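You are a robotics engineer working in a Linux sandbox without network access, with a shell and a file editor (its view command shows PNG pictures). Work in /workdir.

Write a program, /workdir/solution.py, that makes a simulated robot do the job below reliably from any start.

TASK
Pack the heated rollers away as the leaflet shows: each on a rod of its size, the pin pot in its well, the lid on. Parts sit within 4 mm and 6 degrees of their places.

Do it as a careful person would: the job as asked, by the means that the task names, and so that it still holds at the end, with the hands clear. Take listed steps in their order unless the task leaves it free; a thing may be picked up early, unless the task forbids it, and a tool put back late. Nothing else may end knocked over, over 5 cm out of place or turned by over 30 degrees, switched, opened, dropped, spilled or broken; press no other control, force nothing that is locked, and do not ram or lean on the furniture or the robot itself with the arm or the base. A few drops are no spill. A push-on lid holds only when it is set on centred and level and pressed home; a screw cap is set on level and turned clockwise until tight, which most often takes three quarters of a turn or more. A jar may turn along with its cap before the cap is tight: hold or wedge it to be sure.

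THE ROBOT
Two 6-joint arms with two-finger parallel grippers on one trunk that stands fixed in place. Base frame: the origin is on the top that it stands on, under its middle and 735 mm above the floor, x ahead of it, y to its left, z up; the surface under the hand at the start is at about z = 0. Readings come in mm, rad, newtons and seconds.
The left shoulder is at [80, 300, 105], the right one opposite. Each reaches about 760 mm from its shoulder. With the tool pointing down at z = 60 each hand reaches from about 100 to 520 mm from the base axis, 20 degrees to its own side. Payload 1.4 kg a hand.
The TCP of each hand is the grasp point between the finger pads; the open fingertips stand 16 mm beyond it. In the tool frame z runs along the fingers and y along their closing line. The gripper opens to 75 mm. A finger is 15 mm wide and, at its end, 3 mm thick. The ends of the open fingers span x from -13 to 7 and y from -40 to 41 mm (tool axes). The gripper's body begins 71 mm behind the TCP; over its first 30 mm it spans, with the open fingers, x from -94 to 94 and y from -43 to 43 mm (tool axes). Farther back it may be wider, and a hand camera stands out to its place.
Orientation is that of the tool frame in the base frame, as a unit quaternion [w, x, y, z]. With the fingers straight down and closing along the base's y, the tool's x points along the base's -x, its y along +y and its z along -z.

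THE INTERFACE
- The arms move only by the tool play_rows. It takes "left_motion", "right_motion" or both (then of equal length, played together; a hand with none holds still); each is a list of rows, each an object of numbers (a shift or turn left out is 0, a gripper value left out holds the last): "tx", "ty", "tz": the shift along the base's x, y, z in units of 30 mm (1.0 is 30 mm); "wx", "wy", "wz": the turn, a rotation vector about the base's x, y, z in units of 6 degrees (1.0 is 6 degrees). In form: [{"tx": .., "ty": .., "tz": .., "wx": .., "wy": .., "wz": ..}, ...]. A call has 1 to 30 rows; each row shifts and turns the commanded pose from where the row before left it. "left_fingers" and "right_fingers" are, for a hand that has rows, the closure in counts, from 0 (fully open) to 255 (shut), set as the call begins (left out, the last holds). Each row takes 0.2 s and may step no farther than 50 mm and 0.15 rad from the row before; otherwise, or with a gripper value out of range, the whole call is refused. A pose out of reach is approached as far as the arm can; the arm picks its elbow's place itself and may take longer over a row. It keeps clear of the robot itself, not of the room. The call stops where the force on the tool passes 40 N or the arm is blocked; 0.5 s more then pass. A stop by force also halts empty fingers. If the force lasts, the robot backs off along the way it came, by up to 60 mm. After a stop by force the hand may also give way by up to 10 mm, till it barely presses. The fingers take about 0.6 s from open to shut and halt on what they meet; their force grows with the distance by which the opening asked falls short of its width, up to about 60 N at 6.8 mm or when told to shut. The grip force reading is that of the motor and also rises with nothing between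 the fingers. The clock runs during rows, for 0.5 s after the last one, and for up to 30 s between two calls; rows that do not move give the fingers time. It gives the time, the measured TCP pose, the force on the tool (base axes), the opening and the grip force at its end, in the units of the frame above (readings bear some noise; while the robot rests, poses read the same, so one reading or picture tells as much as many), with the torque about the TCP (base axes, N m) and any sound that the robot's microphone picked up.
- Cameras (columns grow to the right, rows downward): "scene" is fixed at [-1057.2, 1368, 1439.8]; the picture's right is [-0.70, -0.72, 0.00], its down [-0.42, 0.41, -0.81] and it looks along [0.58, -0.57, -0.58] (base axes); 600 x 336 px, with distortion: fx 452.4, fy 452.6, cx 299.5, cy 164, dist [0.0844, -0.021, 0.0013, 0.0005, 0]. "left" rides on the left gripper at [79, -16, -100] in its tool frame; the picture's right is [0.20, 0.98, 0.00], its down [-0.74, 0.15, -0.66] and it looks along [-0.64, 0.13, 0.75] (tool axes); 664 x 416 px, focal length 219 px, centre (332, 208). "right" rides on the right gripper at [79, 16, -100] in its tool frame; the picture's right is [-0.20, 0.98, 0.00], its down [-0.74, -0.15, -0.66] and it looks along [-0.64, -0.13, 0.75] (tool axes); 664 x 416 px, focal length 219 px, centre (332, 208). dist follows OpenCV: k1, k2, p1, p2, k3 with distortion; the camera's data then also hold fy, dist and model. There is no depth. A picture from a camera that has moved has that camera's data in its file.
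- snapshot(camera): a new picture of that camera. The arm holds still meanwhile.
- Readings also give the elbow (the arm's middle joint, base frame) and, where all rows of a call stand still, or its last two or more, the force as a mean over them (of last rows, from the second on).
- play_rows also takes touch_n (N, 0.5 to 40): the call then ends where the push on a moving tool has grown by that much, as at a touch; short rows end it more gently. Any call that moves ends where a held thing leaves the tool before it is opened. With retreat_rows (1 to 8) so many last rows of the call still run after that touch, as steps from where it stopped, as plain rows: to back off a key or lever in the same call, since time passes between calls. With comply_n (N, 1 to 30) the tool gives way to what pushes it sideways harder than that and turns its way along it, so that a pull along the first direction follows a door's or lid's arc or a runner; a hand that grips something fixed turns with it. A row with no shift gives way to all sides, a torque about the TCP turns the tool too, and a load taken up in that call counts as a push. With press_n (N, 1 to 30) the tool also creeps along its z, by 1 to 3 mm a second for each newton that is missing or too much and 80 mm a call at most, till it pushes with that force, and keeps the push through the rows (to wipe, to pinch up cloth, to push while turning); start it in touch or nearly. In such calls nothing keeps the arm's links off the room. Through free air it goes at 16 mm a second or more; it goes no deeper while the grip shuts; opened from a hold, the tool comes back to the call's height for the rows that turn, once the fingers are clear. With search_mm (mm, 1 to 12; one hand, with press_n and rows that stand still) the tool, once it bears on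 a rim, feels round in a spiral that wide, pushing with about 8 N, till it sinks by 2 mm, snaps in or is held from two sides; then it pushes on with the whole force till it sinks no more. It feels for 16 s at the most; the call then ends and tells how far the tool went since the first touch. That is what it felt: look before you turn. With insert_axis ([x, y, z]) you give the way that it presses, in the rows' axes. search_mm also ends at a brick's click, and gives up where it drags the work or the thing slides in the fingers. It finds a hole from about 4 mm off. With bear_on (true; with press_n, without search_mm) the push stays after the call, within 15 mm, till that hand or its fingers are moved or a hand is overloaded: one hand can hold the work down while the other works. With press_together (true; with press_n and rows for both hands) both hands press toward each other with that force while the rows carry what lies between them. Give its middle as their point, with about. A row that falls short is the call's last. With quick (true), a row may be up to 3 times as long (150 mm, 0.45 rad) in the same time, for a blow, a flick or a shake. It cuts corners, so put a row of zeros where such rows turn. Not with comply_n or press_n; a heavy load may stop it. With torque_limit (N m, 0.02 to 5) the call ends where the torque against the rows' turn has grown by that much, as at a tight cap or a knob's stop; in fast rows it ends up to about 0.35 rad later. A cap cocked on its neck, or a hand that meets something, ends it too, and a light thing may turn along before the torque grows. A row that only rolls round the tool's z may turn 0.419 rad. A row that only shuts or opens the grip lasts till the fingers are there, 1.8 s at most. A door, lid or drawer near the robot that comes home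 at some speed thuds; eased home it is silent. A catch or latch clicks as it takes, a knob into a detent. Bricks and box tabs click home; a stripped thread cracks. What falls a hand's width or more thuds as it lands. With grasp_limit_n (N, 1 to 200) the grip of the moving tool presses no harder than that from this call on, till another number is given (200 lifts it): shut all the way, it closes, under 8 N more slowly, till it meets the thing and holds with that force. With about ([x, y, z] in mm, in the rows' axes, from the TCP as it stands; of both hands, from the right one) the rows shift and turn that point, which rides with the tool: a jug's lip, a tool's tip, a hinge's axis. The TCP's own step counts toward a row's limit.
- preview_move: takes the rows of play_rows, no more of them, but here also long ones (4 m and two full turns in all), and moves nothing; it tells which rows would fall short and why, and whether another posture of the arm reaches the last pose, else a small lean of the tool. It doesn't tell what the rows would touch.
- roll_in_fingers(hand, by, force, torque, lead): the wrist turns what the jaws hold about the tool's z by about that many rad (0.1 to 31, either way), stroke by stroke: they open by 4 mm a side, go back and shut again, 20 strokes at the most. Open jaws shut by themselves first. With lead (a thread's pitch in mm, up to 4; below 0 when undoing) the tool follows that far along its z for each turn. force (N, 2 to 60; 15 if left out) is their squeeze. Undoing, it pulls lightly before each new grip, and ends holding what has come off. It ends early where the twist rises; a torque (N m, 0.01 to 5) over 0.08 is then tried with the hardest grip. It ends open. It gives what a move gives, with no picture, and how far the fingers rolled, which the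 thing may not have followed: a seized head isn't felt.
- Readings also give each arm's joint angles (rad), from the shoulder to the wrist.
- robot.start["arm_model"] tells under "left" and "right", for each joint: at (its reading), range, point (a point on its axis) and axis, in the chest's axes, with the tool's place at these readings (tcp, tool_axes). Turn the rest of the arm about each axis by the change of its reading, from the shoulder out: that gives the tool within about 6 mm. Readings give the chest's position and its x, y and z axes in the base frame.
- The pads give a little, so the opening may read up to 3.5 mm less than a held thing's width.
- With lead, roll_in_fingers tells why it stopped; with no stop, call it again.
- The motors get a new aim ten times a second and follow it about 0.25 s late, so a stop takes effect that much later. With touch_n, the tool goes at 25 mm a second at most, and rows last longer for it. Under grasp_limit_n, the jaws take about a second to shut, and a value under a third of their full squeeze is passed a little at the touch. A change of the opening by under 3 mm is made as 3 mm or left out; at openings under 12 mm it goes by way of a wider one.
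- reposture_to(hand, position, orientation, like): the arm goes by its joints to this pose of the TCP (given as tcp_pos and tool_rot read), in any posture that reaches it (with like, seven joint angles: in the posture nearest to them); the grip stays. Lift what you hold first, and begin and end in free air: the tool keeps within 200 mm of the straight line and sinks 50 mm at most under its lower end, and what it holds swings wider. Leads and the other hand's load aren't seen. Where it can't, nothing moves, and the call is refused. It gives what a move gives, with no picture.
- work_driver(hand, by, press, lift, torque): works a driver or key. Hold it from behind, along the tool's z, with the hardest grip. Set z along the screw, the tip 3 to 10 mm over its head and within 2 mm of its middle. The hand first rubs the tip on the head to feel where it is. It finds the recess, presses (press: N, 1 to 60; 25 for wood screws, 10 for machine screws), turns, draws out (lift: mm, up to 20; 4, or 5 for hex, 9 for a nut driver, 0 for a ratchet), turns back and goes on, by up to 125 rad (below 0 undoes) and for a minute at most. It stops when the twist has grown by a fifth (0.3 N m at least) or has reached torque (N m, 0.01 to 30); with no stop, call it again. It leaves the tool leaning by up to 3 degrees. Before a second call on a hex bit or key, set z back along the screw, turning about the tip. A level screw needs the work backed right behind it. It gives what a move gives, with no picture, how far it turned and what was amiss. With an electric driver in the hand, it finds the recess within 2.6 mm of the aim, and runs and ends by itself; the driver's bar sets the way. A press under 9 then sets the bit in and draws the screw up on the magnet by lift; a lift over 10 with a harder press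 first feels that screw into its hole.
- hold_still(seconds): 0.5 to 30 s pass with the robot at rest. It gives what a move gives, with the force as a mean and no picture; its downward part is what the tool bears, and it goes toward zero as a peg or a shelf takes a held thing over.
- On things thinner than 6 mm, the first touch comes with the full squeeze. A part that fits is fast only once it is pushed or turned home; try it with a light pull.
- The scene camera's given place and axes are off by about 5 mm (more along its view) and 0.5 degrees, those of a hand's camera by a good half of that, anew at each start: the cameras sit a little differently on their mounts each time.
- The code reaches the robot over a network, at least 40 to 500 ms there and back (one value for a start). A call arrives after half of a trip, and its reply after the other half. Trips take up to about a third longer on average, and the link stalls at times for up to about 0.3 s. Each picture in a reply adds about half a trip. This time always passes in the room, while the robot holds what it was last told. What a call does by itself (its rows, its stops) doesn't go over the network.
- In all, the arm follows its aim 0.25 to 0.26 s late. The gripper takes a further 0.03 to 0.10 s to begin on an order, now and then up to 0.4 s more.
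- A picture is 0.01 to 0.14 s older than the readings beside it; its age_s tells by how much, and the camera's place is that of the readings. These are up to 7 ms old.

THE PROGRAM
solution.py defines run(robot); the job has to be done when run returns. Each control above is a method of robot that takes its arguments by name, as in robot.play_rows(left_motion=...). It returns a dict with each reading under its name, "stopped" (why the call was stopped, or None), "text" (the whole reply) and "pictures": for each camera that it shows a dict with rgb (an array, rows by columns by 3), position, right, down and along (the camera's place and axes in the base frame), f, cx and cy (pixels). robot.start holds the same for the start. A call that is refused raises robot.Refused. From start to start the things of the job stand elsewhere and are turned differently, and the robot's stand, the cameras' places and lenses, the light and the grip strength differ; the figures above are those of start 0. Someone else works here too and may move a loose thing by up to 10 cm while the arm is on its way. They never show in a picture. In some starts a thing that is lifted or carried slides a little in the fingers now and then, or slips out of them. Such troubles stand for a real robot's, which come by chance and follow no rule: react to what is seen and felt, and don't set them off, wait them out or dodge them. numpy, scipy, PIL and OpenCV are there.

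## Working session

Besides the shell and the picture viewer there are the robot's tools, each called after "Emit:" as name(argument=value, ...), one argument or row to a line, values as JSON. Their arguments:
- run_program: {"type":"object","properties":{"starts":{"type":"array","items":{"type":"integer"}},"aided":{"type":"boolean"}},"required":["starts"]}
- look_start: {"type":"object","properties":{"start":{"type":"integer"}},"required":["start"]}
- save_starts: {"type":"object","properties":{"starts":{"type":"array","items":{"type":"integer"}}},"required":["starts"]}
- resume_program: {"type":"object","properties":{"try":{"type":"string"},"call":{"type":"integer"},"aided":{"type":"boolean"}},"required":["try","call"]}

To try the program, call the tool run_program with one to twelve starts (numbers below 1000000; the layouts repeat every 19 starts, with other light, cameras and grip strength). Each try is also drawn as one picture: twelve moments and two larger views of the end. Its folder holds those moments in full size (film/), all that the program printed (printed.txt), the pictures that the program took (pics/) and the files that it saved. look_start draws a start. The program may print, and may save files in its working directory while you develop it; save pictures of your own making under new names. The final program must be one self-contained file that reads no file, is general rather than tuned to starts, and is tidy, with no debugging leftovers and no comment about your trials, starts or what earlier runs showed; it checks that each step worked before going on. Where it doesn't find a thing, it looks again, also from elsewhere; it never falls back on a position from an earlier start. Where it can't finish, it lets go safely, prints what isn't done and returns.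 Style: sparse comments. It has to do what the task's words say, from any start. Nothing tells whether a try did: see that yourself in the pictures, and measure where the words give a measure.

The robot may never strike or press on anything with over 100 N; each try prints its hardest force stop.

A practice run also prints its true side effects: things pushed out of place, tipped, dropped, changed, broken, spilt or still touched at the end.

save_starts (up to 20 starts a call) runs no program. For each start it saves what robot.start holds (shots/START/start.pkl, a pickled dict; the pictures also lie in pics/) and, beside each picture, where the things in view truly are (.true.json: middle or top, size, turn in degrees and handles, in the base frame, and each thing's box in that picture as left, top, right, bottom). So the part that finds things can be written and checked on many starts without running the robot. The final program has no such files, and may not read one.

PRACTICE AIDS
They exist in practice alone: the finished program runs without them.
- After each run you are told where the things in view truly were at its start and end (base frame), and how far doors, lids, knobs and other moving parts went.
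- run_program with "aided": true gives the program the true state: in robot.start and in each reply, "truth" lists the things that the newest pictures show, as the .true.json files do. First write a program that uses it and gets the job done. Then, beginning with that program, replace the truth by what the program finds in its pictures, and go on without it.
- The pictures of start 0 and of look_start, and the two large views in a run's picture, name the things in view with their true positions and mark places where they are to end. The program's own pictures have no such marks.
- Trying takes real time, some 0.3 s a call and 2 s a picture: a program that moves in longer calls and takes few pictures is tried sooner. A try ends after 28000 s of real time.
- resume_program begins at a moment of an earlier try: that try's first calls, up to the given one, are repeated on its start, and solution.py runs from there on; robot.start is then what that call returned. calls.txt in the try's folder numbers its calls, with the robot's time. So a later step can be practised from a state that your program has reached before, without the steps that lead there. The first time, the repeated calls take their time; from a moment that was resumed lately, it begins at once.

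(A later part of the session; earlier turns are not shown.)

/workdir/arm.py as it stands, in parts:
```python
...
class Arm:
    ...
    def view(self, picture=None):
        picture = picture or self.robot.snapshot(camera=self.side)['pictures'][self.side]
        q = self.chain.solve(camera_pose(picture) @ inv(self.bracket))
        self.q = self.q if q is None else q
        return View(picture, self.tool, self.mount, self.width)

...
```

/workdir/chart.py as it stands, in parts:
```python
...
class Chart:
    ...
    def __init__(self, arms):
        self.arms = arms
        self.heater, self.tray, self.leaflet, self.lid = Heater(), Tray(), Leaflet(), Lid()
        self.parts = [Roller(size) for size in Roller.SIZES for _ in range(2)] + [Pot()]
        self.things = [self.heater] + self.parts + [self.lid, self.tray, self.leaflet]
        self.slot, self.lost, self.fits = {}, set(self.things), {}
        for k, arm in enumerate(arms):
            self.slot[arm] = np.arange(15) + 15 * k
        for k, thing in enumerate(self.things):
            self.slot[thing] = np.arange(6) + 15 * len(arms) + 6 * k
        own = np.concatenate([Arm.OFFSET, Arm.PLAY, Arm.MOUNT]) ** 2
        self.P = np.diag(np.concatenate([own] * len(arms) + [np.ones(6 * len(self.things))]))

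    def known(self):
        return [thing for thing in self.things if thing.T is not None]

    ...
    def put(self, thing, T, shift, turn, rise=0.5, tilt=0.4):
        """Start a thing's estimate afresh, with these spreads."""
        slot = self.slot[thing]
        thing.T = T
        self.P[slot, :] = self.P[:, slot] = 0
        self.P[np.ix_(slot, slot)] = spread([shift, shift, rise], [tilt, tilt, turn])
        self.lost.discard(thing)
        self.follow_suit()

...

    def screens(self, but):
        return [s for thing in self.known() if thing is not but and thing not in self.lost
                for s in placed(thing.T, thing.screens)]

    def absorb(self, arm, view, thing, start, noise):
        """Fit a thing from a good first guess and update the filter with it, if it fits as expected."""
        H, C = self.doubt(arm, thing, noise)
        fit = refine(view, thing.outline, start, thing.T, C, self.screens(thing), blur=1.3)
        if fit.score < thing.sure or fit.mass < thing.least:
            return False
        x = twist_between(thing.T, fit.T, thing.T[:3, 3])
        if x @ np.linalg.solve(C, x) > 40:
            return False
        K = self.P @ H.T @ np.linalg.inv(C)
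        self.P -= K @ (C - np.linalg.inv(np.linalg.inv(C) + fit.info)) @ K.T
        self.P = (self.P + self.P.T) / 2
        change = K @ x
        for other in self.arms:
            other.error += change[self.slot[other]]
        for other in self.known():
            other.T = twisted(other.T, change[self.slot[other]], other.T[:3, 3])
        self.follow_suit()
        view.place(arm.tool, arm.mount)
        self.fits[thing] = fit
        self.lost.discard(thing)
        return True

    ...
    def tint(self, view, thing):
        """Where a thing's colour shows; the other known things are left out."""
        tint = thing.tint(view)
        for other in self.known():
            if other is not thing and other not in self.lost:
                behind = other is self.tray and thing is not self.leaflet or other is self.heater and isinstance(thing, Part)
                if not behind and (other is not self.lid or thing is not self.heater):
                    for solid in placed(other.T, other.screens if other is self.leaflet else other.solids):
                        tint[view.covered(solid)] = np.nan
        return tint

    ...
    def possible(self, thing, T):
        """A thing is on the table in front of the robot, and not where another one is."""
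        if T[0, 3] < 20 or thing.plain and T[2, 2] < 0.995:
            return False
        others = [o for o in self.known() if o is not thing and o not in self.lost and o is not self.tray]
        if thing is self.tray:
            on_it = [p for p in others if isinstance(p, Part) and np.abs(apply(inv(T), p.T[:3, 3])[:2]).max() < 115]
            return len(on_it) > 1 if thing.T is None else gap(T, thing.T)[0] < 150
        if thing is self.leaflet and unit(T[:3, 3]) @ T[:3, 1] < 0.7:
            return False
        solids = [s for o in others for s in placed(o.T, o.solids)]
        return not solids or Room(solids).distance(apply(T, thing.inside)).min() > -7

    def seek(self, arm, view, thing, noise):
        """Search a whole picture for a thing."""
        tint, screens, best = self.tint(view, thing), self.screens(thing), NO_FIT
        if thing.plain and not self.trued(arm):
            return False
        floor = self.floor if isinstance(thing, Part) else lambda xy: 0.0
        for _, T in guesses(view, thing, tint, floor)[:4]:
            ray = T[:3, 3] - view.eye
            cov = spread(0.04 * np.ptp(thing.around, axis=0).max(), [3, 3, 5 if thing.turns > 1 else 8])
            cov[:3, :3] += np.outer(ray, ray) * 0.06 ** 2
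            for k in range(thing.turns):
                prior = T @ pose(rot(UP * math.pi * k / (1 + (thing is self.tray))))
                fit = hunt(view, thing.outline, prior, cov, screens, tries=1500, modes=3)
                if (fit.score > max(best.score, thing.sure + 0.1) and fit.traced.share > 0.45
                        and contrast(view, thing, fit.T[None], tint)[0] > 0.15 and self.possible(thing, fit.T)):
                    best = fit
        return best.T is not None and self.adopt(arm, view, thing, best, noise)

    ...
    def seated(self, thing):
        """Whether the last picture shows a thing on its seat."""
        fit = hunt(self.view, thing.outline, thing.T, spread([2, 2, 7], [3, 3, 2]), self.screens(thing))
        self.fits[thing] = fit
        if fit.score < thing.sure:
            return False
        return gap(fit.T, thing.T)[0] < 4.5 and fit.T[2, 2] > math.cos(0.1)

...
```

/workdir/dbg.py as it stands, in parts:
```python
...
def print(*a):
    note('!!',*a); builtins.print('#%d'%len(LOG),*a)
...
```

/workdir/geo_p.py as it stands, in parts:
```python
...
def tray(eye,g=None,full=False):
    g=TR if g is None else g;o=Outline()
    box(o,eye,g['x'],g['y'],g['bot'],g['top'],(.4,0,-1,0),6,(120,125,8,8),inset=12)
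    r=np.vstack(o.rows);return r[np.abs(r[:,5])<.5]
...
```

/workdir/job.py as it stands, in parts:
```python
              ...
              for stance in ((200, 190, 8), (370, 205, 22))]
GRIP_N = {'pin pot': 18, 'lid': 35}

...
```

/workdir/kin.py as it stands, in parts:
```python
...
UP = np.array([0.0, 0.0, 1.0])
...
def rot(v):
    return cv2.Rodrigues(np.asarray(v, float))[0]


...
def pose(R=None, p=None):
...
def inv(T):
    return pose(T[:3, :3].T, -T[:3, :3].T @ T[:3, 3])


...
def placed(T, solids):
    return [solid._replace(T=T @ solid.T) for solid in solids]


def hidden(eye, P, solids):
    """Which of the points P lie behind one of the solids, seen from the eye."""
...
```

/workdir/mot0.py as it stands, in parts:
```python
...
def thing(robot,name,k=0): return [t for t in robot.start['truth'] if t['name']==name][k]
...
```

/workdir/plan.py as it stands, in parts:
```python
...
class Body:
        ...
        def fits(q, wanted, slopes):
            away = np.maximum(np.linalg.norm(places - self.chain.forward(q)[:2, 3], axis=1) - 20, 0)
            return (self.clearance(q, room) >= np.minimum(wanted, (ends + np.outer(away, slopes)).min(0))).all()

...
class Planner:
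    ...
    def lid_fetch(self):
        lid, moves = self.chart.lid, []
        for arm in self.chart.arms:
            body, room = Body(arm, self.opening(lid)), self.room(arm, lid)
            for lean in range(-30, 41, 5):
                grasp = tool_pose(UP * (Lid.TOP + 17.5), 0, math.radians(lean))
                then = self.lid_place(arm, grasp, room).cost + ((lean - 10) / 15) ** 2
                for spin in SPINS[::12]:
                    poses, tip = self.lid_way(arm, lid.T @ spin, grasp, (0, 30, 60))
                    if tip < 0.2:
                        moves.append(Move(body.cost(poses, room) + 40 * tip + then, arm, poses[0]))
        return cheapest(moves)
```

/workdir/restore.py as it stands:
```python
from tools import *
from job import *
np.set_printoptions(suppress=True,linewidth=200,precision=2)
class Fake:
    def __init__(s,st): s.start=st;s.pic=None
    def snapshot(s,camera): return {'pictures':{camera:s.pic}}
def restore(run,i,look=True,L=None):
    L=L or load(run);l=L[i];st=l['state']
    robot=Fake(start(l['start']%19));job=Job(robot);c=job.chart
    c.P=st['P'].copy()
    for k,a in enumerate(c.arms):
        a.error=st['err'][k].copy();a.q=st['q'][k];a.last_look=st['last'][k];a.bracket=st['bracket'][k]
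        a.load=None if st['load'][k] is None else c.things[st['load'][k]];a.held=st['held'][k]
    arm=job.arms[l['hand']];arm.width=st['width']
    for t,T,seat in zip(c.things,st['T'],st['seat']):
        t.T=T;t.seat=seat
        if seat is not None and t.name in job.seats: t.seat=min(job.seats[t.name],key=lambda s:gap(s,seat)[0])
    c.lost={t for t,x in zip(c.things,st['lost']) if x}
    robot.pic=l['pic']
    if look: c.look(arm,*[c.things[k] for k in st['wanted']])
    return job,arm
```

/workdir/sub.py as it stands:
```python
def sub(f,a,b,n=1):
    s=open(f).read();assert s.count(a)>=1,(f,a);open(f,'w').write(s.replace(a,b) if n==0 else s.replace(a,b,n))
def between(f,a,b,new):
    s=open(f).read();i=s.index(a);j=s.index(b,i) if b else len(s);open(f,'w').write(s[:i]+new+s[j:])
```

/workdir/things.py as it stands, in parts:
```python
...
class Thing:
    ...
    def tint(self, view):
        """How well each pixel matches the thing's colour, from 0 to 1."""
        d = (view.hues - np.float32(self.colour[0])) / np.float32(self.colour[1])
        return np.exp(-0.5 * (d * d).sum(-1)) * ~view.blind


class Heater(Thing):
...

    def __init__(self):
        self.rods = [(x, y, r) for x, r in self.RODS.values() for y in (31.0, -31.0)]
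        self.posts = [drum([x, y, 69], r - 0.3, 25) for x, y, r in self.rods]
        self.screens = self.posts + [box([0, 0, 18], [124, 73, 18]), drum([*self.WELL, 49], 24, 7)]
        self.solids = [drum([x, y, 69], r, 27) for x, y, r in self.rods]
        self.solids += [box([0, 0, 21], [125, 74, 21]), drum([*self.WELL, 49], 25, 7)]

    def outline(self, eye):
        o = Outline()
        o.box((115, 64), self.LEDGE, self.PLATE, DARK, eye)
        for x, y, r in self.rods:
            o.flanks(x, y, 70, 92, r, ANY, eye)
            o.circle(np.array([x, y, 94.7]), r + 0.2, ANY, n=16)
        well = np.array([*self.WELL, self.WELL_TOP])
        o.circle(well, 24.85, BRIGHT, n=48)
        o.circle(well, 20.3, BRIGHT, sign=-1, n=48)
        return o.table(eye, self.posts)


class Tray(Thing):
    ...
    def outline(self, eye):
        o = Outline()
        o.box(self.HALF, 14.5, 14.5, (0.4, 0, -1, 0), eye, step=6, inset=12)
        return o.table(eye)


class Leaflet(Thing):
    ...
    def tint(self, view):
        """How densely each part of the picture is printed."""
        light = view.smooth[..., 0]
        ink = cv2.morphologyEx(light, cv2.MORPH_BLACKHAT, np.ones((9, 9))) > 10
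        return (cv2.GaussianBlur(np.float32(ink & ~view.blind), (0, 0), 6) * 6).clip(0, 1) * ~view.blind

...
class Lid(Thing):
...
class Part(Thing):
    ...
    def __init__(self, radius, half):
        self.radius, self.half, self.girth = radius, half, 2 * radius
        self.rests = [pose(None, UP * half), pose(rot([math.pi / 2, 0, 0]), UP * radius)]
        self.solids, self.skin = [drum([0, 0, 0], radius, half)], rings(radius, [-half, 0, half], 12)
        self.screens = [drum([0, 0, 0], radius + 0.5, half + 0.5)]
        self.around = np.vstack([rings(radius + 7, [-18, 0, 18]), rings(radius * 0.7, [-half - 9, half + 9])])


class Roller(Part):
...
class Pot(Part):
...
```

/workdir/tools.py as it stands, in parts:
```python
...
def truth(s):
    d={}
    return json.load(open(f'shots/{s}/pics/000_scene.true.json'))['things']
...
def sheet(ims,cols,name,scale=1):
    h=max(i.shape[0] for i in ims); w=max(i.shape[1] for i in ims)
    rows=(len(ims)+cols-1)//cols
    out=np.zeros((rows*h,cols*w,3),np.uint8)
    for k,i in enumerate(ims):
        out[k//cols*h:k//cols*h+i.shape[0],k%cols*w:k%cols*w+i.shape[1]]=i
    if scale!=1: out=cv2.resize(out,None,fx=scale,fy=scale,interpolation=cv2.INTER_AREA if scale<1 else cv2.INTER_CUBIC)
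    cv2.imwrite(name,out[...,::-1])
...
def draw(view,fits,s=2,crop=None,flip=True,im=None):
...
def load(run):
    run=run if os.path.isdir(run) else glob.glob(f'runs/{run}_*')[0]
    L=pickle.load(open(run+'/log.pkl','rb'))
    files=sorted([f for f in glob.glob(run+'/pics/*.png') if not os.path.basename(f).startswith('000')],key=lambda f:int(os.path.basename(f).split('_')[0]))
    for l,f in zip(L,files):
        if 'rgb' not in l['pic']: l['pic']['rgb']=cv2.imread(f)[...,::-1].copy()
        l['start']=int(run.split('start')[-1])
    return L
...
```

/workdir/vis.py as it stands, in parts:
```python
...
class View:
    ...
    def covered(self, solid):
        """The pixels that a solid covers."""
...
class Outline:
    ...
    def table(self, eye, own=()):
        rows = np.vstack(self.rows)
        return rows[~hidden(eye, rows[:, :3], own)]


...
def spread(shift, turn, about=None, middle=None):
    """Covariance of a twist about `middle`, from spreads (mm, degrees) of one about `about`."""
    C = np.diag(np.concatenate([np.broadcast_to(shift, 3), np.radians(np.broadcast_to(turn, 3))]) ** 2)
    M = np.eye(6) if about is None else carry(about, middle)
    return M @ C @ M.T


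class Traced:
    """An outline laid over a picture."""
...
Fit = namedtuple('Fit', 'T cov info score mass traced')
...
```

```bash
cd /workdir && python - <<'EOF'
from sub import *
sub('things.py',"    def __init__(self):\n        self.rods","    def __init__(self, parts):\n        self.parts = parts\n        self.rods")
sub('things.py',"        return o.table(eye, self.posts)\n",'''        seated = {part: placed(part.seat, part.screens)[0] for part in self.parts if part.seat is not None}
        tables = [o.table(eye, self.posts + list(seated.values()))]
        for part in seated:
            rows = part.outline(eye - part.seat[:3, 3])
            rows = rows[rows[:, 2] > 17]
            rows[:, :3] += part.seat[:3, 3]
            rows[:, -1] *= 0.4
            tables.append(rows[~hidden(eye, rows[:, :3], [s for other, s in seated.items() if other is not part])])
        return np.vstack(tables)
''')
sub('chart.py','''        self.heater, self.tray, self.leaflet, self.lid = Heater(), Tray(), Leaflet(), Lid()
        self.parts = [Roller(size) for size in Roller.SIZES for _ in range(2)] + [Pot()]
''','''        self.parts = [Roller(size) for size in Roller.SIZES for _ in range(2)] + [Pot()]
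        self.heater, self.tray, self.leaflet, self.lid = Heater(self.parts), Tray(), Leaflet(), Lid()
''')
between('chart.py',"    def screens(self, but):","    def absorb",'''    def others(self, thing):
        """The other things whose places are known; what sits on the heater counts as part of it."""
        return [other for other in self.known() if other is not thing and other not in self.lost
                and (other.seat is None or thing is not self.heater and self.heater not in self.lost)]

    def screens(self, thing):
        return [solid for other in self.others(thing) for solid in placed(other.T, other.screens)]

''')
between('chart.py',"        self.P -= K @","        for other in self.arms:",'''        gained, change = K @ (C - np.linalg.inv(np.linalg.inv(C) + fit.info)) @ K.T, K @ x
        if thing.plain:
            rest = np.delete(np.arange(len(change)), self.slot[thing])
            gained[np.ix_(rest, rest)] = change[rest] = 0
        self.P -= (gained + gained.T) / 2
''')
sub('chart.py',"        self.P[np.ix_(slot, slot)] = spread([shift, shift, rise], [tilt, tilt, turn])\n","        rise, tilt = (0.01, 0.01) if thing.plain else (rise, tilt)\n        self.P[np.ix_(slot, slot)] = spread([shift, shift, rise], [tilt, tilt, turn])\n")
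between('chart.py',"        for other in self.known():\n            if other is not thing and other not in self.lost:\n                behind","        return tint",'''        for other in self.others(thing):
            behind = other is self.tray and thing is not self.leaflet or other is self.heater and isinstance(thing, Part)
            if not behind and (other is not self.lid or thing is not self.heater):
                for solid in placed(other.T, other.screens if other is self.leaflet else other.solids):
                    tint[view.covered(solid)] = np.nan
''')
sub('chart.py',"others = [o for o in self.known() if o is not thing and o not in self.lost and o is not self.tray]","others = [other for other in self.others(thing) if other is not self.tray]")
sub('chart.py',"rot(UP * math.pi * k / (1 + (thing is self.tray)))","rot(UP * math.pi * k)")
sub('chart.py',"[3, 3, 5 if thing.turns > 1 else 8]","[3, 3, 8 if isinstance(thing, Part) else 6]")
sub('plan.py',"Lid.TOP + 17.5","Lid.TOP + 18.5")
sub('job.py',"'lid': 35","'lid': 55")
EOF
./build.sh dev; cat > t1.py <<'EOF'
from restore import *
import time
run='runs/009_start8';L=load(run);ims=[]
for i in (66,88,97,98,99,105):
    t=time.time();job,arm=restore(run,i,L=L);c=job.chart
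    print(i,round(time.time()-t,2),{th.name:(round(f.score,2),round(f.mass)) for th,f in c.fits.items()},c.heater.T[:3,3],c.tray.T[:3,3])
    ims.append(draw(c.view,c.fits.values(),2,(760,620)))
sheet(ims,3,'v/a.png',.8)
EOF
python t1.py
```

```text
1711 solution.py
66 0.43 {'small roller': (np.float64(0.69), 57), 'pin pot': (np.float64(0.66), 58), 'tray': (np.float64(0.66), 74), 'leaflet': (np.float64(0.92), 74)} [327.57  11.88  -0.6 ] [ 350.07 -253.94    0.46]
88 0.33 {'pin pot': (np.float64(0.71), 40), 'heater': (np.float64(0.83), 189)} [326.3   13.4   -0.51] [ 349.62 -254.25    0.56]
97 0.32 {'lid': (np.float64(0.64), 87), 'heater': (np.float64(0.73), 123)} [327.7   13.33  -0.43] [ 349.48 -254.89    0.54]
98 0.41 {'lid': (np.float64(0.59), 83), 'heater': (np.float64(0.7), 147)} [326.92  13.75  -0.44] [ 349.51 -254.92    0.54]
99 0.41 {'lid': (np.float64(0.6), 88), 'leaflet': (np.float64(0.77), 61), 'heater': (np.float64(0.64), 118)} [326.69  12.76  -0.45] [ 349.49 -255.02    0.54]
105 0.33 {'leaflet': (np.float64(0.79), 66), 'heater': (np.float64(0.65), 136)} [325.8   12.81  -0.51] [ 349.46 -254.86    0.52]
```

View /workdir/v/a.png

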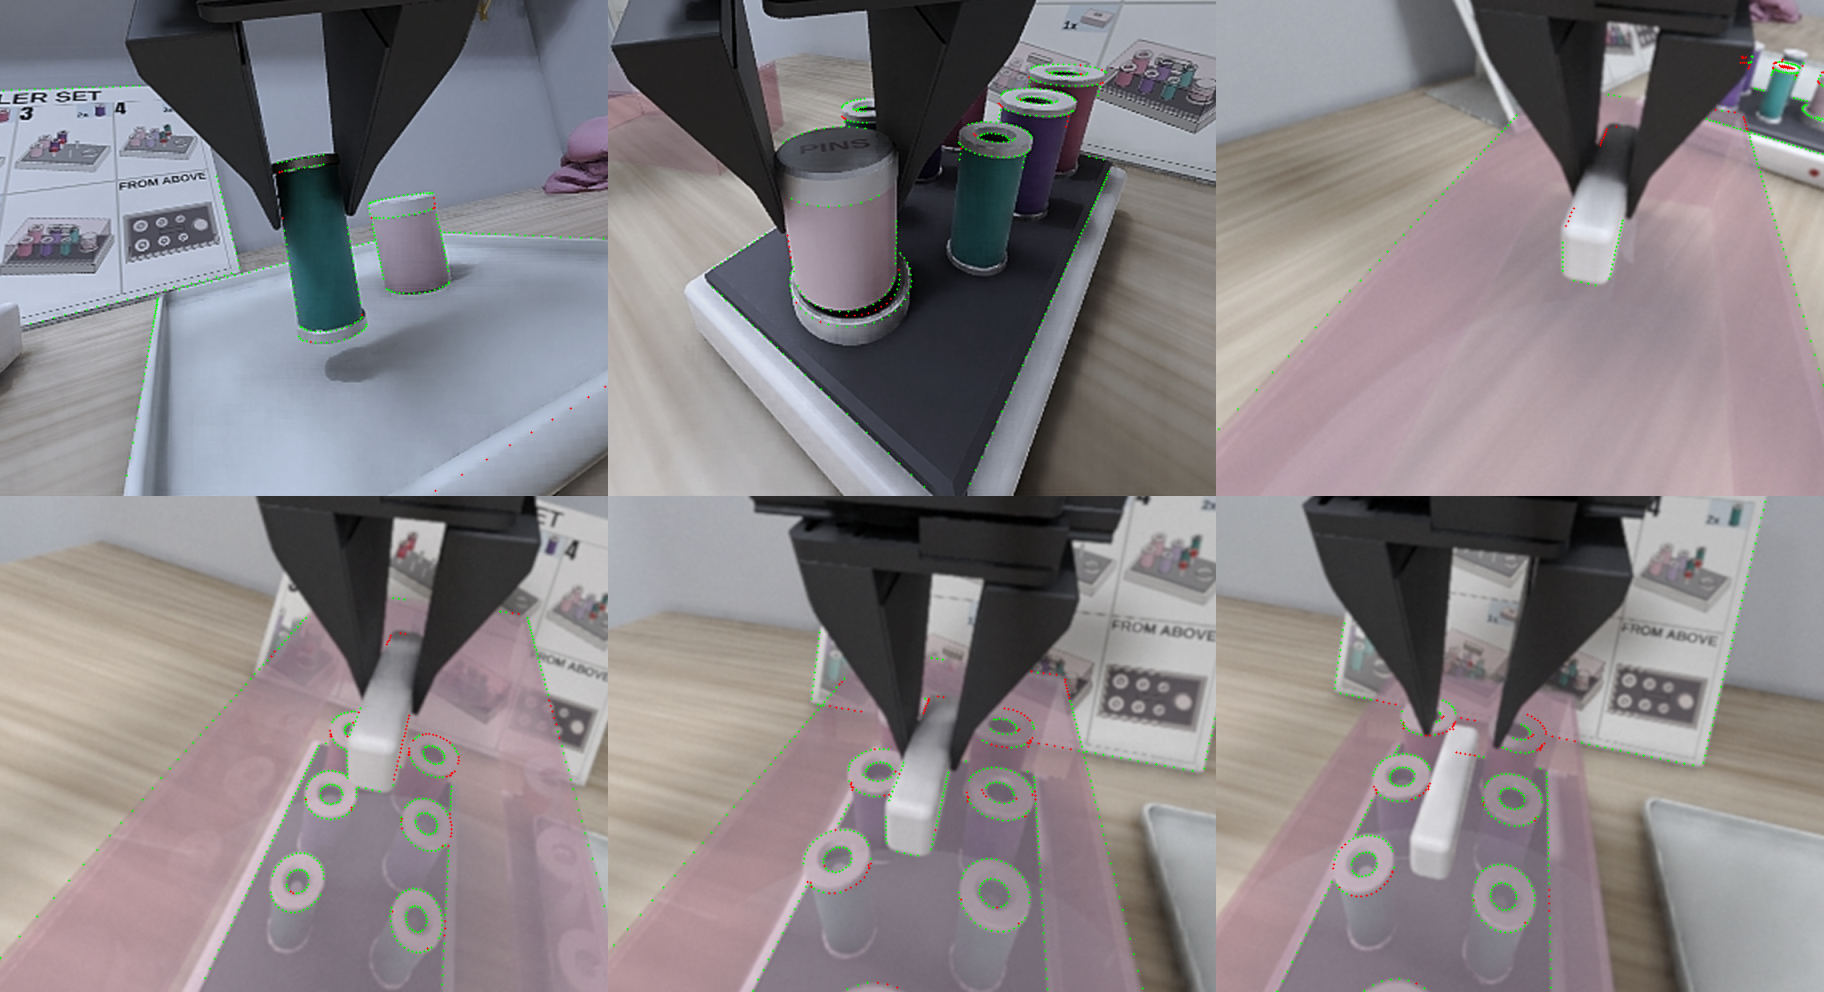

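Emit:
run_program(
  starts=[1,2,3,4,5,6],
  aided=true,
)

```text
start 1: the program ran to its end; ended at 1076 s after 555 calls; force stops 0; side effects: none; picture: runs/011_start1/film.png
truly, at the start (base frame, mm): roller heater middle [306.0, 139.0, 48.0], turned 171.0 degrees; large hair roller middle [401.0, -93.0, 35.0], turned -85.0 degrees; large hair roller middle [281.0, -228.0, 22.0], turned -163.0 degrees; medium hair roller middle [412.0, -228.0, 35.0], turned -85.0 degrees; medium hair roller middle [327.0, -99.0, 35.0], turned -85.0 degrees; small hair roller middle [411.0, -160.0, 35.0], turned -85.0 degrees; small hair roller middle [259.0, -122.0, 17.0], turned -5.0 degrees; hair pin pot middle [346.0, -194.0, 31.0], turned -85.0 degrees; roller heater lid middle [257.0, 466.0, 53.0], turned 57.0 degrees; roller tray middle [337.0, -165.0, 8.0], turned -85.0 degrees; roller leaflet middle [577.0, 198.0, 133.0], turned -93.0 degrees
truly, at the end (base frame, mm): roller heater middle [306.0, 139.0, 48.0], turned 171.0 degrees; large hair roller middle [392.0, 157.0, 75.0], turned -72.0 degrees; large hair roller middle [382.0, 95.0, 75.0], turned 7.0 degrees; medium hair roller middle [336.0, 166.0, 75.0], turned -30.0 degrees; medium hair roller middle [326.0, 105.0, 75.0], turned -57.0 degrees; small hair roller middle [273.0, 113.0, 75.0], turned -36.0 degrees; small hair roller middle [284.0, 175.0, 75.0], turned -94.0 degrees; hair pin pot middle [225.0, 152.0, 71.0], turned -41.0 degrees; roller heater lid middle [305.0, 139.0, 89.0], turned -9.0 degrees; roller tray middle [348.0, -159.0, 8.0], turned -83.0 degrees; folded shorts middle [144.0, -745.0, 24.0], turned -89.0 degrees; folded shorts middle [136.0, -748.0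, 8.0], turned -91.0 degrees; roller leaflet middle [577.0, 198.0, 133.0], turned -93.0 degrees
#91 the lid does not sit in its place
#113 the lid cannot be seen where expected
#135 the lid cannot be seen where expected
#157 the lid cannot be seen where expected
#179 the lid cannot be seen where expected
#201 the lid cannot be seen where expected
#201 Not done: ['lid']

start 2: the program ran to its end; ended at 938 s after 559 calls; force stops 0; side effects: none; picture: runs/011_start2/film.png
truly, at the start (base frame, mm): roller heater middle [350.0, 156.0, 48.0], turned 173.0 degrees; large hair roller middle [408.0, -44.0, 35.0], turned -90.0 degrees; large hair roller middle [276.0, -168.0, 22.0], turned -168.0 degrees; medium hair roller middle [406.0, -180.0, 35.0], turned -90.0 degrees; medium hair roller middle [334.0, -44.0, 35.0], turned -90.0 degrees; small hair roller middle [412.0, -112.0, 35.0], turned -90.0 degrees; small hair roller middle [264.0, -60.0, 17.0], turned -10.0 degrees; hair pin pot middle [344.0, -140.0, 31.0], turned -90.0 degrees; roller heater lid middle [333.0, 452.0, 53.0], turned 27.0 degrees; roller leaflet middle [608.0, 263.0, 133.0], turned -93.0 degrees; roller tray middle [338.0, -110.0, 8.0], turned -90.0 degrees; pink pyjama shorts middle [522.0, -709.0, 34.0], its own corners (two of the hem, then the upper outer ends) [[476.0, -699.0, 1.0], [485.0, -828.0, 1.0], [589.0, -827.0, 6.0], [615.0, -679.0, 2.0]], the middle of its top edge [542.0, -785.0, 1.0], 18% lying open
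truly, at the end (base frame, mm): roller heater middle [350.0, 156.0, 48.0], turned 173.0 degrees; large hair roller middle [435.0, 176.0, 75.0], turned -63.0 degrees; large hair roller middle [427.0, 114.0, 75.0], turned 81.0 degrees; medium hair roller middle [371.0, 122.0, 75.0], turned -61.0 degrees; medium hair roller middle [378.0, 184.0, 75.0], turned -54.0 degrees; small hair roller middle [320.0, 128.0, 75.0], turned -37.0 degrees; small hair roller middle [327.0, 190.0, 75.0], turned 86.0 degrees; hair pin pot middle [270.0, 165.0, 71.0], turned -73.0 degrees; roller heater lid middle [350.0, 156.0, 89.0], turned -7.0 degrees; folded shorts middle [144.0, -695.0, 24.0], turned -89.0 degrees; folded shorts middle [136.0, -698.0, 8.0], turned -91.0 degrees; roller tray middle [339.0, -110.0, 8.0], turned -90.0 degrees; roller leaflet middle [608.0, 263.0, 133.0], turned -93.0 degrees; pink pyjama shorts middle [522.0, -709.0, 34.0], its own corners (two of the hem, then the upper outer ends) [[476.0, -699.0, 1.0], [485.0, -828.0, 1.0], [589.0, -827.0, 6.0], [615.0, -679.0, 2.0]], the middle of its top edge [542.0, -785.0, 1.0], 18% lying open
#49 the right arm does not reach that far
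#118 the lid does not sit in its place
#140 the lid cannot be seen where expected
#162 the lid cannot be seen where expected
#184 the lid cannot be seen where expected
#206 the lid cannot be seen where expected
#206 Not done: ['lid']

start 3: the program ran to its end; ended at 66 s after 38 calls; force stops 0; side effects: none; picture: runs/011_start3/film.png
truly, at the start (base frame, mm): roller heater middle [276.0, 131.0, 48.0], turned 58.0 degrees; large hair roller middle [358.0, -94.0, 35.0], turned -90.0 degrees; large hair roller middle [226.0, -218.0, 22.0], turned -168.0 degrees; medium hair roller middle [356.0, -230.0, 35.0], turned -90.0 degrees; medium hair roller middle [284.0, -94.0, 35.0], turned -90.0 degrees; small hair roller middle [362.0, -162.0, 35.0], turned -90.0 degrees; small hair roller middle [214.0, -110.0, 17.0], turned -10.0 degrees; hair pin pot middle [294.0, -190.0, 31.0], turned -90.0 degrees; roller heater lid middle [276.0, 436.0, 53.0], turned 63.0 degrees; roller leaflet middle [560.0, 214.0, 133.0], turned -85.0 degrees; roller tray middle [288.0, -160.0, 8.0], turned -90.0 degrees
truly, at the end (base frame, mm): roller heater middle [276.0, 131.0, 48.0], turned 58.0 degrees; large hair roller middle [258.0, 44.0, 75.0], turned -79.0 degrees; large hair roller middle [226.0, -218.0, 22.0], turned -168.0 degrees; medium hair roller middle [356.0, -230.0, 35.0], turned -90.0 degrees; roller heater lid middle [276.0, 436.0, 53.0], turned 63.0 degrees; roller tray middle [288.0, -160.0, 8.0], turned -90.0 degrees; roller leaflet middle [560.0, 214.0, 133.0], turned -85.0 degrees; folded shorts middle [94.0, -745.0, 24.0], turned -89.0 degrees; folded shorts middle [86.0, -748.0, 8.0], turned -91.0 degrees; pink pyjama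 shorts middle [472.0, -759.0, 34.0], its own corners (two of the hem, then the upper outer ends) [[426.0, -749.0, 1.0], [435.0, -878.0, 1.0], [539.0, -877.0, 6.0], [565.0, -729.0, 2.0]], the middle of its top edge [492.0, -835.0, 1.0], 18% lying open
#12 no large roller can be taken
#12 no large roller can be taken
#12 no large roller can be taken
#12 no large roller can be taken
#12 no large roller can be taken
#12 no large roller can be taken
#12 Not done: ['large roller', 'medium roller', 'medium roller', 'small roller', 'small roller', 'pin pot', 'lid']

start 4: the program ran to its end; ended at 585 s after 310 calls; force stops 0; side effects: none; picture: runs/011_start4/film.png
truly, at the start (base frame, mm): roller heater middle [296.0, 73.0, 48.0], turned 176.0 degrees; large hair roller middle [408.0, -94.0, 35.0], turned -90.0 degrees; large hair roller middle [276.0, -218.0, 22.0], turned -168.0 degrees; medium hair roller middle [406.0, -230.0, 35.0], turned -90.0 degrees; medium hair roller middle [334.0, -94.0, 35.0], turned -90.0 degrees; small hair roller middle [412.0, -162.0, 35.0], turned -90.0 degrees; small hair roller middle [264.0, -110.0, 17.0], turned -10.0 degrees; hair pin pot middle [344.0, -190.0, 31.0], turned -90.0 degrees; roller heater lid middle [251.0, 468.0, 53.0], turned -154.0 degrees; roller tray middle [338.0, -160.0, 8.0], turned -90.0 degrees; roller leaflet middle [622.0, 88.0, 133.0], turned -89.0 degrees
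truly, at the end (base frame, mm): roller heater middle [296.0, 73.0, 48.0], turned 176.0 degrees; large hair roller middle [375.0, 35.0, 75.0], turned -75.0 degrees; large hair roller middle [379.0, 97.0, 75.0], turned -63.0 degrees; medium hair roller middle [323.0, 102.0, 75.0], turned -64.0 degrees; medium hair roller middle [318.0, 40.0, 75.0], turned -88.0 degrees; small hair roller middle [267.0, 43.0, 75.0], turned -32.0 degrees; small hair roller middle [270.0, 105.0, 75.0], turned -93.0 degrees; hair pin pot middle [214.0, 78.0, 71.0], turned -52.0 degrees; roller heater lid middle [295.0, 73.0, 89.0], turned 176.0 degrees; roller tray middle [338.0, -160.0, 8.0], turned -90.0 degrees; folded shorts middle [144.0, -745.0, 24.0], turned -89.0 degrees; folded shorts middle [136.0, -748.0, 8.0], turned -91.0 degrees
#109 Not done: []

start 5: the program ran to its end; ended at 1084 s after 604 calls; force stops 0; side effects: none; picture: runs/011_start5/film.png
truly, at the start (base frame, mm): roller heater middle [362.0, 173.0, 48.0], turned 58.0 degrees; large hair roller middle [410.0, -98.0, 35.0], turned -90.0 degrees; large hair roller middle [277.0, -221.0, 22.0], turned -168.0 degrees; medium hair roller middle [407.0, -234.0, 35.0], turned -90.0 degrees; medium hair roller middle [336.0, -97.0, 35.0], turned -90.0 degrees; small hair roller middle [413.0, -166.0, 35.0], turned -90.0 degrees; small hair roller middle [266.0, -113.0, 17.0], turned -10.0 degrees; hair pin pot middle [345.0, -193.0, 31.0], turned -90.0 degrees; roller heater lid middle [218.0, 462.0, 53.0], turned -5.0 degrees; roller tray middle [339.0, -163.0, 8.0], turned -90.0 degrees; roller leaflet middle [622.0, 152.0, 133.0], turned -89.0 degrees
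truly, at the end (base frame, mm): roller heater middle [362.0, 173.0, 48.0], turned 58.0 degrees; large hair roller middle [345.0, 86.0, 75.0], turned -76.0 degrees; large hair roller middle [292.0, 120.0, 75.0], turned 63.0 degrees; medium hair roller middle [323.0, 168.0, 75.0], turned -38.0 degrees; medium hair roller middle [375.0, 135.0, 75.0], turned -79.0 degrees; small hair roller middle [402.0, 179.0, 75.0], turned -61.0 degrees; small hair roller middle [350.0, 212.0, 75.0], turned -76.0 degrees; hair pin pot middle [404.0, 243.0, 71.0], turned -59.0 degrees; roller heater lid middle [362.0, 173.0, 89.0], turned 58.0 degrees; roller tray middle [339.0, -163.0, 8.0], turned -90.0 degrees; folded shorts middle [144.0, -745.0, 24.0], turned -89.0 degrees; folded shorts middle [136.0, -748.0, 8.0], turned -91.0 degrees; roller leaflet middle [622.0, 152.0, 133.0], turned -89.0 degrees
#118 the pin pot does not go in
#146 the lid does not sit in its place
#168 the lid cannot be seen where expected
#190 the lid cannot be seen where expected
#212 the lid cannot be seen where expected
#234 the lid cannot be seen where expected
#234 Not done: ['lid']

start 6: the program ran to its end; ended at 1199 s after 598 calls; force stops 0; side effects: none; picture: runs/011_start6/film.png
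truly, at the start (base frame, mm): roller heater middle [351.0, 80.0, 48.0], turned 140.0 degrees; large hair roller middle [410.0, -194.0, 35.0], turned -91.0 degrees; large hair roller middle [275.0, -315.0, 22.0], turned -169.0 degrees; medium hair roller middle [405.0, -330.0, 35.0], turned -91.0 degrees; medium hair roller middle [336.0, -192.0, 35.0], turned -91.0 degrees; small hair roller middle [413.0, -262.0, 35.0], turned -91.0 degrees; small hair roller middle [266.0, -207.0, 17.0], turned -11.0 degrees; hair pin pot middle [344.0, -289.0, 31.0], turned -91.0 degrees; roller heater lid middle [290.0, 380.0, 53.0], turned 139.0 degrees; roller tray middle [339.0, -258.0, 8.0], turned -91.0 degrees; roller leaflet middle [617.0, 118.0, 133.0], turned -89.0 degrees
truly, at the end (base frame, mm): roller heater middle [351.0, 80.0, 48.0], turned 140.0 degrees; large hair roller middle [394.0, 4.0, 75.0], turned -54.0 degrees; large hair roller middle [435.0, 52.0, 75.0], turned -39.0 degrees; medium hair roller middle [390.0, 88.0, 75.0], turned -31.0 degrees; medium hair roller middle [351.0, 40.0, 75.0], turned -84.0 degrees; small hair roller middle [310.0, 74.0, 75.0], turned -42.0 degrees; small hair roller middle [350.0, 122.0, 75.0], turned 128.0 degrees; hair pin pot middle [289.0, 132.0, 71.0], turned -26.0 degrees; roller heater lid middle [351.0, 81.0, 89.0], turned 140.0 degrees; roller tray middle [346.0, -257.0, 8.0], turned -90.0 degrees
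truly, parts that move: pink gift box left lid wing turns from 90 (shut) to 0 (open) degrees: 0 at the start, 0 to 0 on the way, 0 at the end
#111 the lid does not sit in its place
#133 the lid cannot be seen where expected
#155 the lid cannot be seen where expected
#177 the lid cannot be seen where expected
#199 the lid cannot be seen where expected
#221 the lid cannot be seen where expected
#221 Not done: ['lid']
```

```bash
cd /workdir && for s in 1 2 4 5 6; do echo == $s; grep -E "^#.* (cover|pick l  lid|pick r  lid)|seated lid" runs/011_start$s/log.txt | head -9 | cut -c1-180| awk 'NR==3||NR==4||NR==5'; grep -B4 "seated lid" runs/011_start$s/log.txt | grep -E "^#.* cover|seated" | cut -c1-180; done
cat > t1.py <<'EOF'
from geo2 import *
ims=[]
for run,i in (('runs/011_start1',90),('runs/011_start1',92),('runs/011_start2',117),('runs/011_start2',120),('runs/011_start6',110),('runs/011_start6',112)):
    L=load(run);job,arm=restore(run,i,L=L);l=L[i];c=job.chart
    if c.heater not in c.fits: print('no heater');continue
    H=c.fits[c.heater].T;T=H@pose(None,UP*36)
    tr=Traced(c.view,c.lid.outline,T,[]);tr.seek(3)
    ims.append(draw(c.view,[Fit(T,0,0,0,0,tr)],2,(900,700)))
sheet(ims,3,'v/a.png',.7)
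EOF
python t1.py
```

```text
== 1
#85 pick l  lid 0.63/90 [236.4 474.6  39.5] tru[248. 468.  92.] inhand [36.8  3.9 96.5] [-20.1   0.2] 
#86 cover l  hea 0.76/141 [297.7 139.1   2.4] tru[306. 139.  48.] lid 0.75/106 [292.5 142.3 112.1] tru[299. 142. 167.] inhand [37.7  4.6 96.6] [-20.   -0.6] 
#87 cover l  hea 0.74/126 [298.  139.6   2.4] tru[306. 139.  48.] lid 0.72/104 [299.4 141.4  50.2] tru[305. 141. 105.] inhand [37.6  4.6 96.6] [-20.   -0.5] 
#89 cover l  hea 0.72/119 [297.6 139.    2.4] tru[306. 139.  48.] lid 0.75/107 [298.8 138.2  35.9] tru[304. 139.  91.] inhand [37.5  4.4 96.6] [-20.   -0.3] 
      seated lid False 0.76 (array([ 0.5, -1.2, -4.9]), np.float64(0.9))
== 2
#110 pick l  lid 0.56/78 [329.4 458.8  37.8] tru[332. 458.  90.] inhand [33.6  3.8 97.6] [-19.7  -0.3] 
#111 cover l  hea 0.68/139 [343.  152.7   1.9] tru[350. 156.  48.] lid 0.65/87 [342.8 152.3 108.5] tru[348. 154. 164.] inhand [34.2  4.3 97.3] [-19.7  -1.1] 
#112 cover l  hea 0.64/113 [342.8 152.8   1.9] tru[350. 156.  48.] lid 0.64/85 [343.2 152.9  48.7] tru[349. 156. 104.] inhand [34.4  4.  97.2] [-19.8  -1. ] 
#116 cover l  hea 0.63/105 [342.7 152.8   1.9] tru[350. 156.  48.] lid 0.63/85 [344.3 152.6  35.3] tru[349. 156.  91.] inhand [34.3  3.8 97.2] [-19.7  -0.8] 
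      seated lid False 0.71 (array([ 0.7, -0.9, -4.7]), np.float64(1.0))
== 4
#102 pick l  lid 0.63/96 [238.4 470.6  39.2] tru[246. 468.  91.] inhand [44.8  5.9 92.8] [-25.1  -0.7] 
#103 cover l  hea 0.75/145 [288.   75.7   1. ] tru[296.  73.  48.] lid 0.67/103 [286.1  74.5 105.5] tru[291.  72. 161.] inhand [47.5  4.8 97.3] [-25.   -0.6] 
#104 cover l  hea 0.68/123 [287.6  75.5   1. ] tru[296.  73.  48.] lid 0.62/94 [290.7  75.6  47.3] tru[296.  73. 103.] inhand [47.6  5.  97.4] [-24.9  -0.7] 
#107 cover l  hea 0.69/124 [287.1  74.8   1. ] tru[296.  73.  48.] lid 0.60/97 [288.7  74.9  34.8] tru[295.  73.  91.] inhand [48.   5.5 97.2] [-25.2  -0.7] 
      seated lid True 0.73 (array([ 0.1, -0.8, -4. ]), np.float64(1.3))
== 5
#138 pick l  lid 0.67/86 [198.  469.5  40.7] tru[218. 463.  93.] inhand [ 15.2   1.2 102.6] [-9.4 -0.3] 
#139 cover l  hea 0.71/155 [350.1 183.8   2.2] tru[362. 173.  48.] lid 0.60/76 [345.6 186.3 124.5] tru[348. 180. 179.] inhand [ 14.7   0.8 102.7] [-9.5 -0.1] 
#140 cover l  hea 0.62/122 [349.6 183.5   2.2] tru[362. 173.  48.] lid 0.67/85 [350.2 183.2  48.5] tru[362. 171. 103.] inhand [ 15.    0.6 102.6] [-9.5 -0.1] 
#144 cover l  hea 0.64/111 [349.3 183.7   2.2] tru[362. 173.  48.] lid 0.65/83 [350.8 185.   35.1] tru[362. 172.  90.] inhand [ 15.    0.3 102.6] [-9.5  0. ] 
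      seated lid False 0.70 (array([ 1.6,  0.5, -4.9]), np.float64(0.8))
== 6
#104 pick l  lid 0.62/84 [310.  379.4  39.9] tru[289. 382.  93.] inhand [44.8  0.7 92. ] [-25.9  -0.8] 
#105 cover l  hea 0.77/152 [369.9  75.9   1. ] tru[351.  80.  48.] lid 0.68/93 [368.4  76.1 107.1] tru[349.  82. 163.] inhand [44.8  0.2 92. ] [-25.8  -0.5] 
#106 cover l  hea 0.74/128 [369.8  75.8   1. ] tru[351.  80.  48.] lid 0.63/86 [371.3  76.7  46.4] tru[351.  83. 102.] inhand [44.7  0.1 91.9] [-25.7  -0.5] 
#109 cover l  hea 0.74/122 [369.5  75.3   1. ] tru[351.  80.  48.] lid 0.60/83 [371.3  74.2  34.6] tru[351.  81.  91.] inhand [44.7  0.1 91.9] [-25.7  -0.5] 
      seated lid False 0.73 (array([ 0.7, -1. , -5. ]), np.float64(0.8))
```

View /workdir/v/a.png

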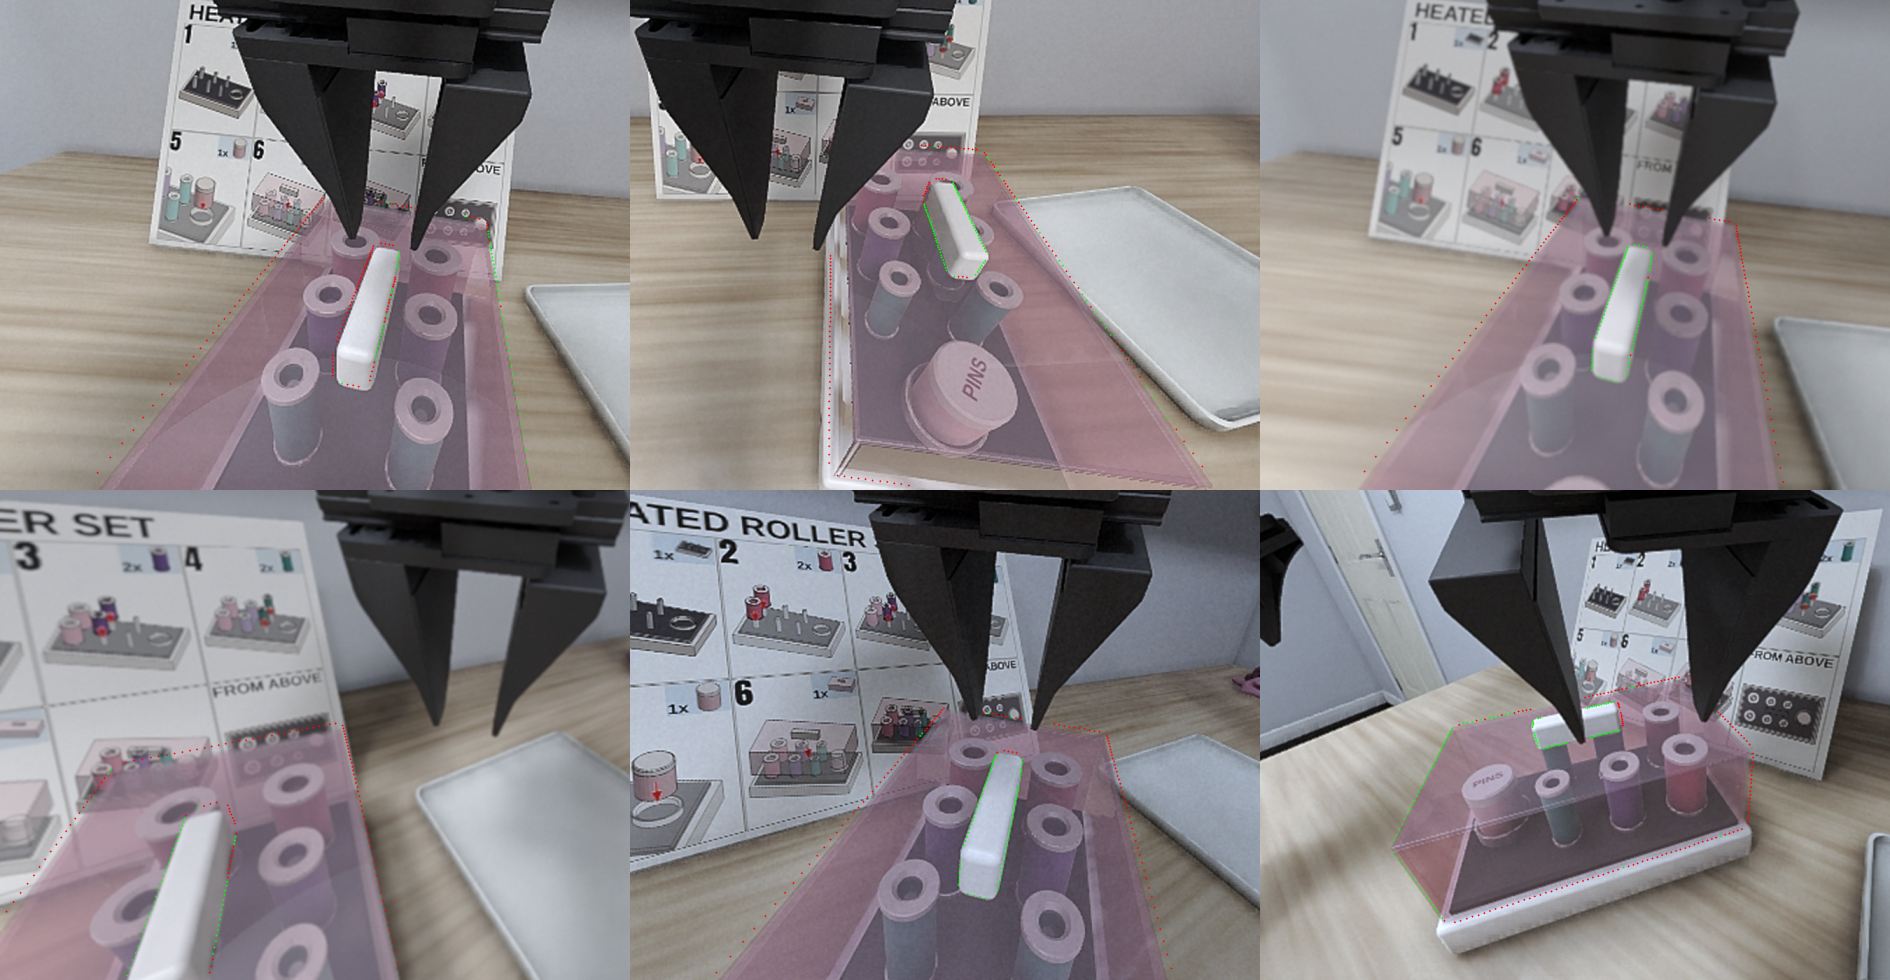

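```bash
cd /workdir && cat ba.py; python -c "
from tools import *
for t in truth(1):
    if 'heater' in t['name'] or 'pot' in t['name']: print(t)"
```

```text
from tools import *
def bundle(items,shape,G,free,iters=12,verbose=True):
    """items: list of [view,T,prior,cov,drums]"""
    for it in range(iters):
        sig=max(0.7,2.5*0.8**it)
        n=len(free);A=np.eye(n)*0.02;b=np.zeros(n);keep=[]
        for item in items:
            v,T,prior,cov,drums=item
            eye=apply(inv(T),v.eye)
            full=shape(eye,G,True);vis=shape(eye,G)
            tr=Traced(v,lambda e:vis,T,drums); tr.seek(int(2.5*sig+1))
            idx=[np.argmin(np.abs(full[:,:3]-p).sum(1)) for p in tr.local]
            about=prior[:3,3];J=tr.slopes(about);K=[]
            for k in free:
                g=dict(G);g[k]+=1e-4
                f2=shape(eye,g,True)
                if len(f2)!=len(full): g[k]-=2e-4;f2=shape(eye,g,True);d=(full-f2)[idx,:3]/1e-4
                else: d=(f2-full)[idx,:3]/1e-4
                K.append((J[:,:3]*(d@T[:3,:3].T)).sum(1))
            K=np.array(K).T
            p=tr.strength*np.exp(-.5*(tr.offset/sig)**2);tot=p.sum(1)+1e-9
            w=tr.weight*tot/(tot+.15);r=(p*tr.offset).sum(1)/tot
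            S=np.linalg.inv(cov);away=twist_between(prior,T,about)
            Hpp=(J.T*w)@J+S;Hpg=(J.T*w)@K;bp=J.T@(w*r)-S@away
            Hi=np.linalg.inv(Hpp)
            A+=(K.T*w)@K-Hpg.T@Hi@Hpg;b+=K.T@(w*r)-Hpg.T@Hi@bp
            keep.append((Hi,Hpg,bp,np.sqrt((w*r*r).sum()/w.sum())))
        d=np.linalg.solve(A,b)
        for k,x in zip(free,d): G[k]+=x
        for item,(Hi,Hpg,bp,_) in zip(items,keep): item[1]=twisted(item[1],Hi@(bp-Hpg@d),item[2][:3,3])
    if verbose: print({k:round(float(x),2) for k,x in G.items()},'rms',np.mean([k[3] for k in keep]).round(3))
{'name': 'roller heater', 'centre': [306.0, 139.0, 48.0], 'size': [250.0, 148.0, 96.0], 'yaw': 171.0, 'tilt': 0, 'foot_top_z': [0.0, 96.0], 'box': [261, 94, 374, 185]}
{'name': 'hair pin pot', 'centre': [346.0, -194.0, 31.0], 'size': [41.0, 41.0, 54.0], 'yaw': -85.0, 'tilt': 0, 'foot_top_z': [4.0, 58.0], 'box': [425, 197, 450, 223]}
{'name': 'roller heater lid', 'centre': [257.0, 466.0, 53.0], 'size': [238.0, 136.0, 106.0], 'yaw': 57.0, 'tilt': 0, 'foot_top_z': [0.0, 106.0], 'box': [187, 33, 252, 116]}
```

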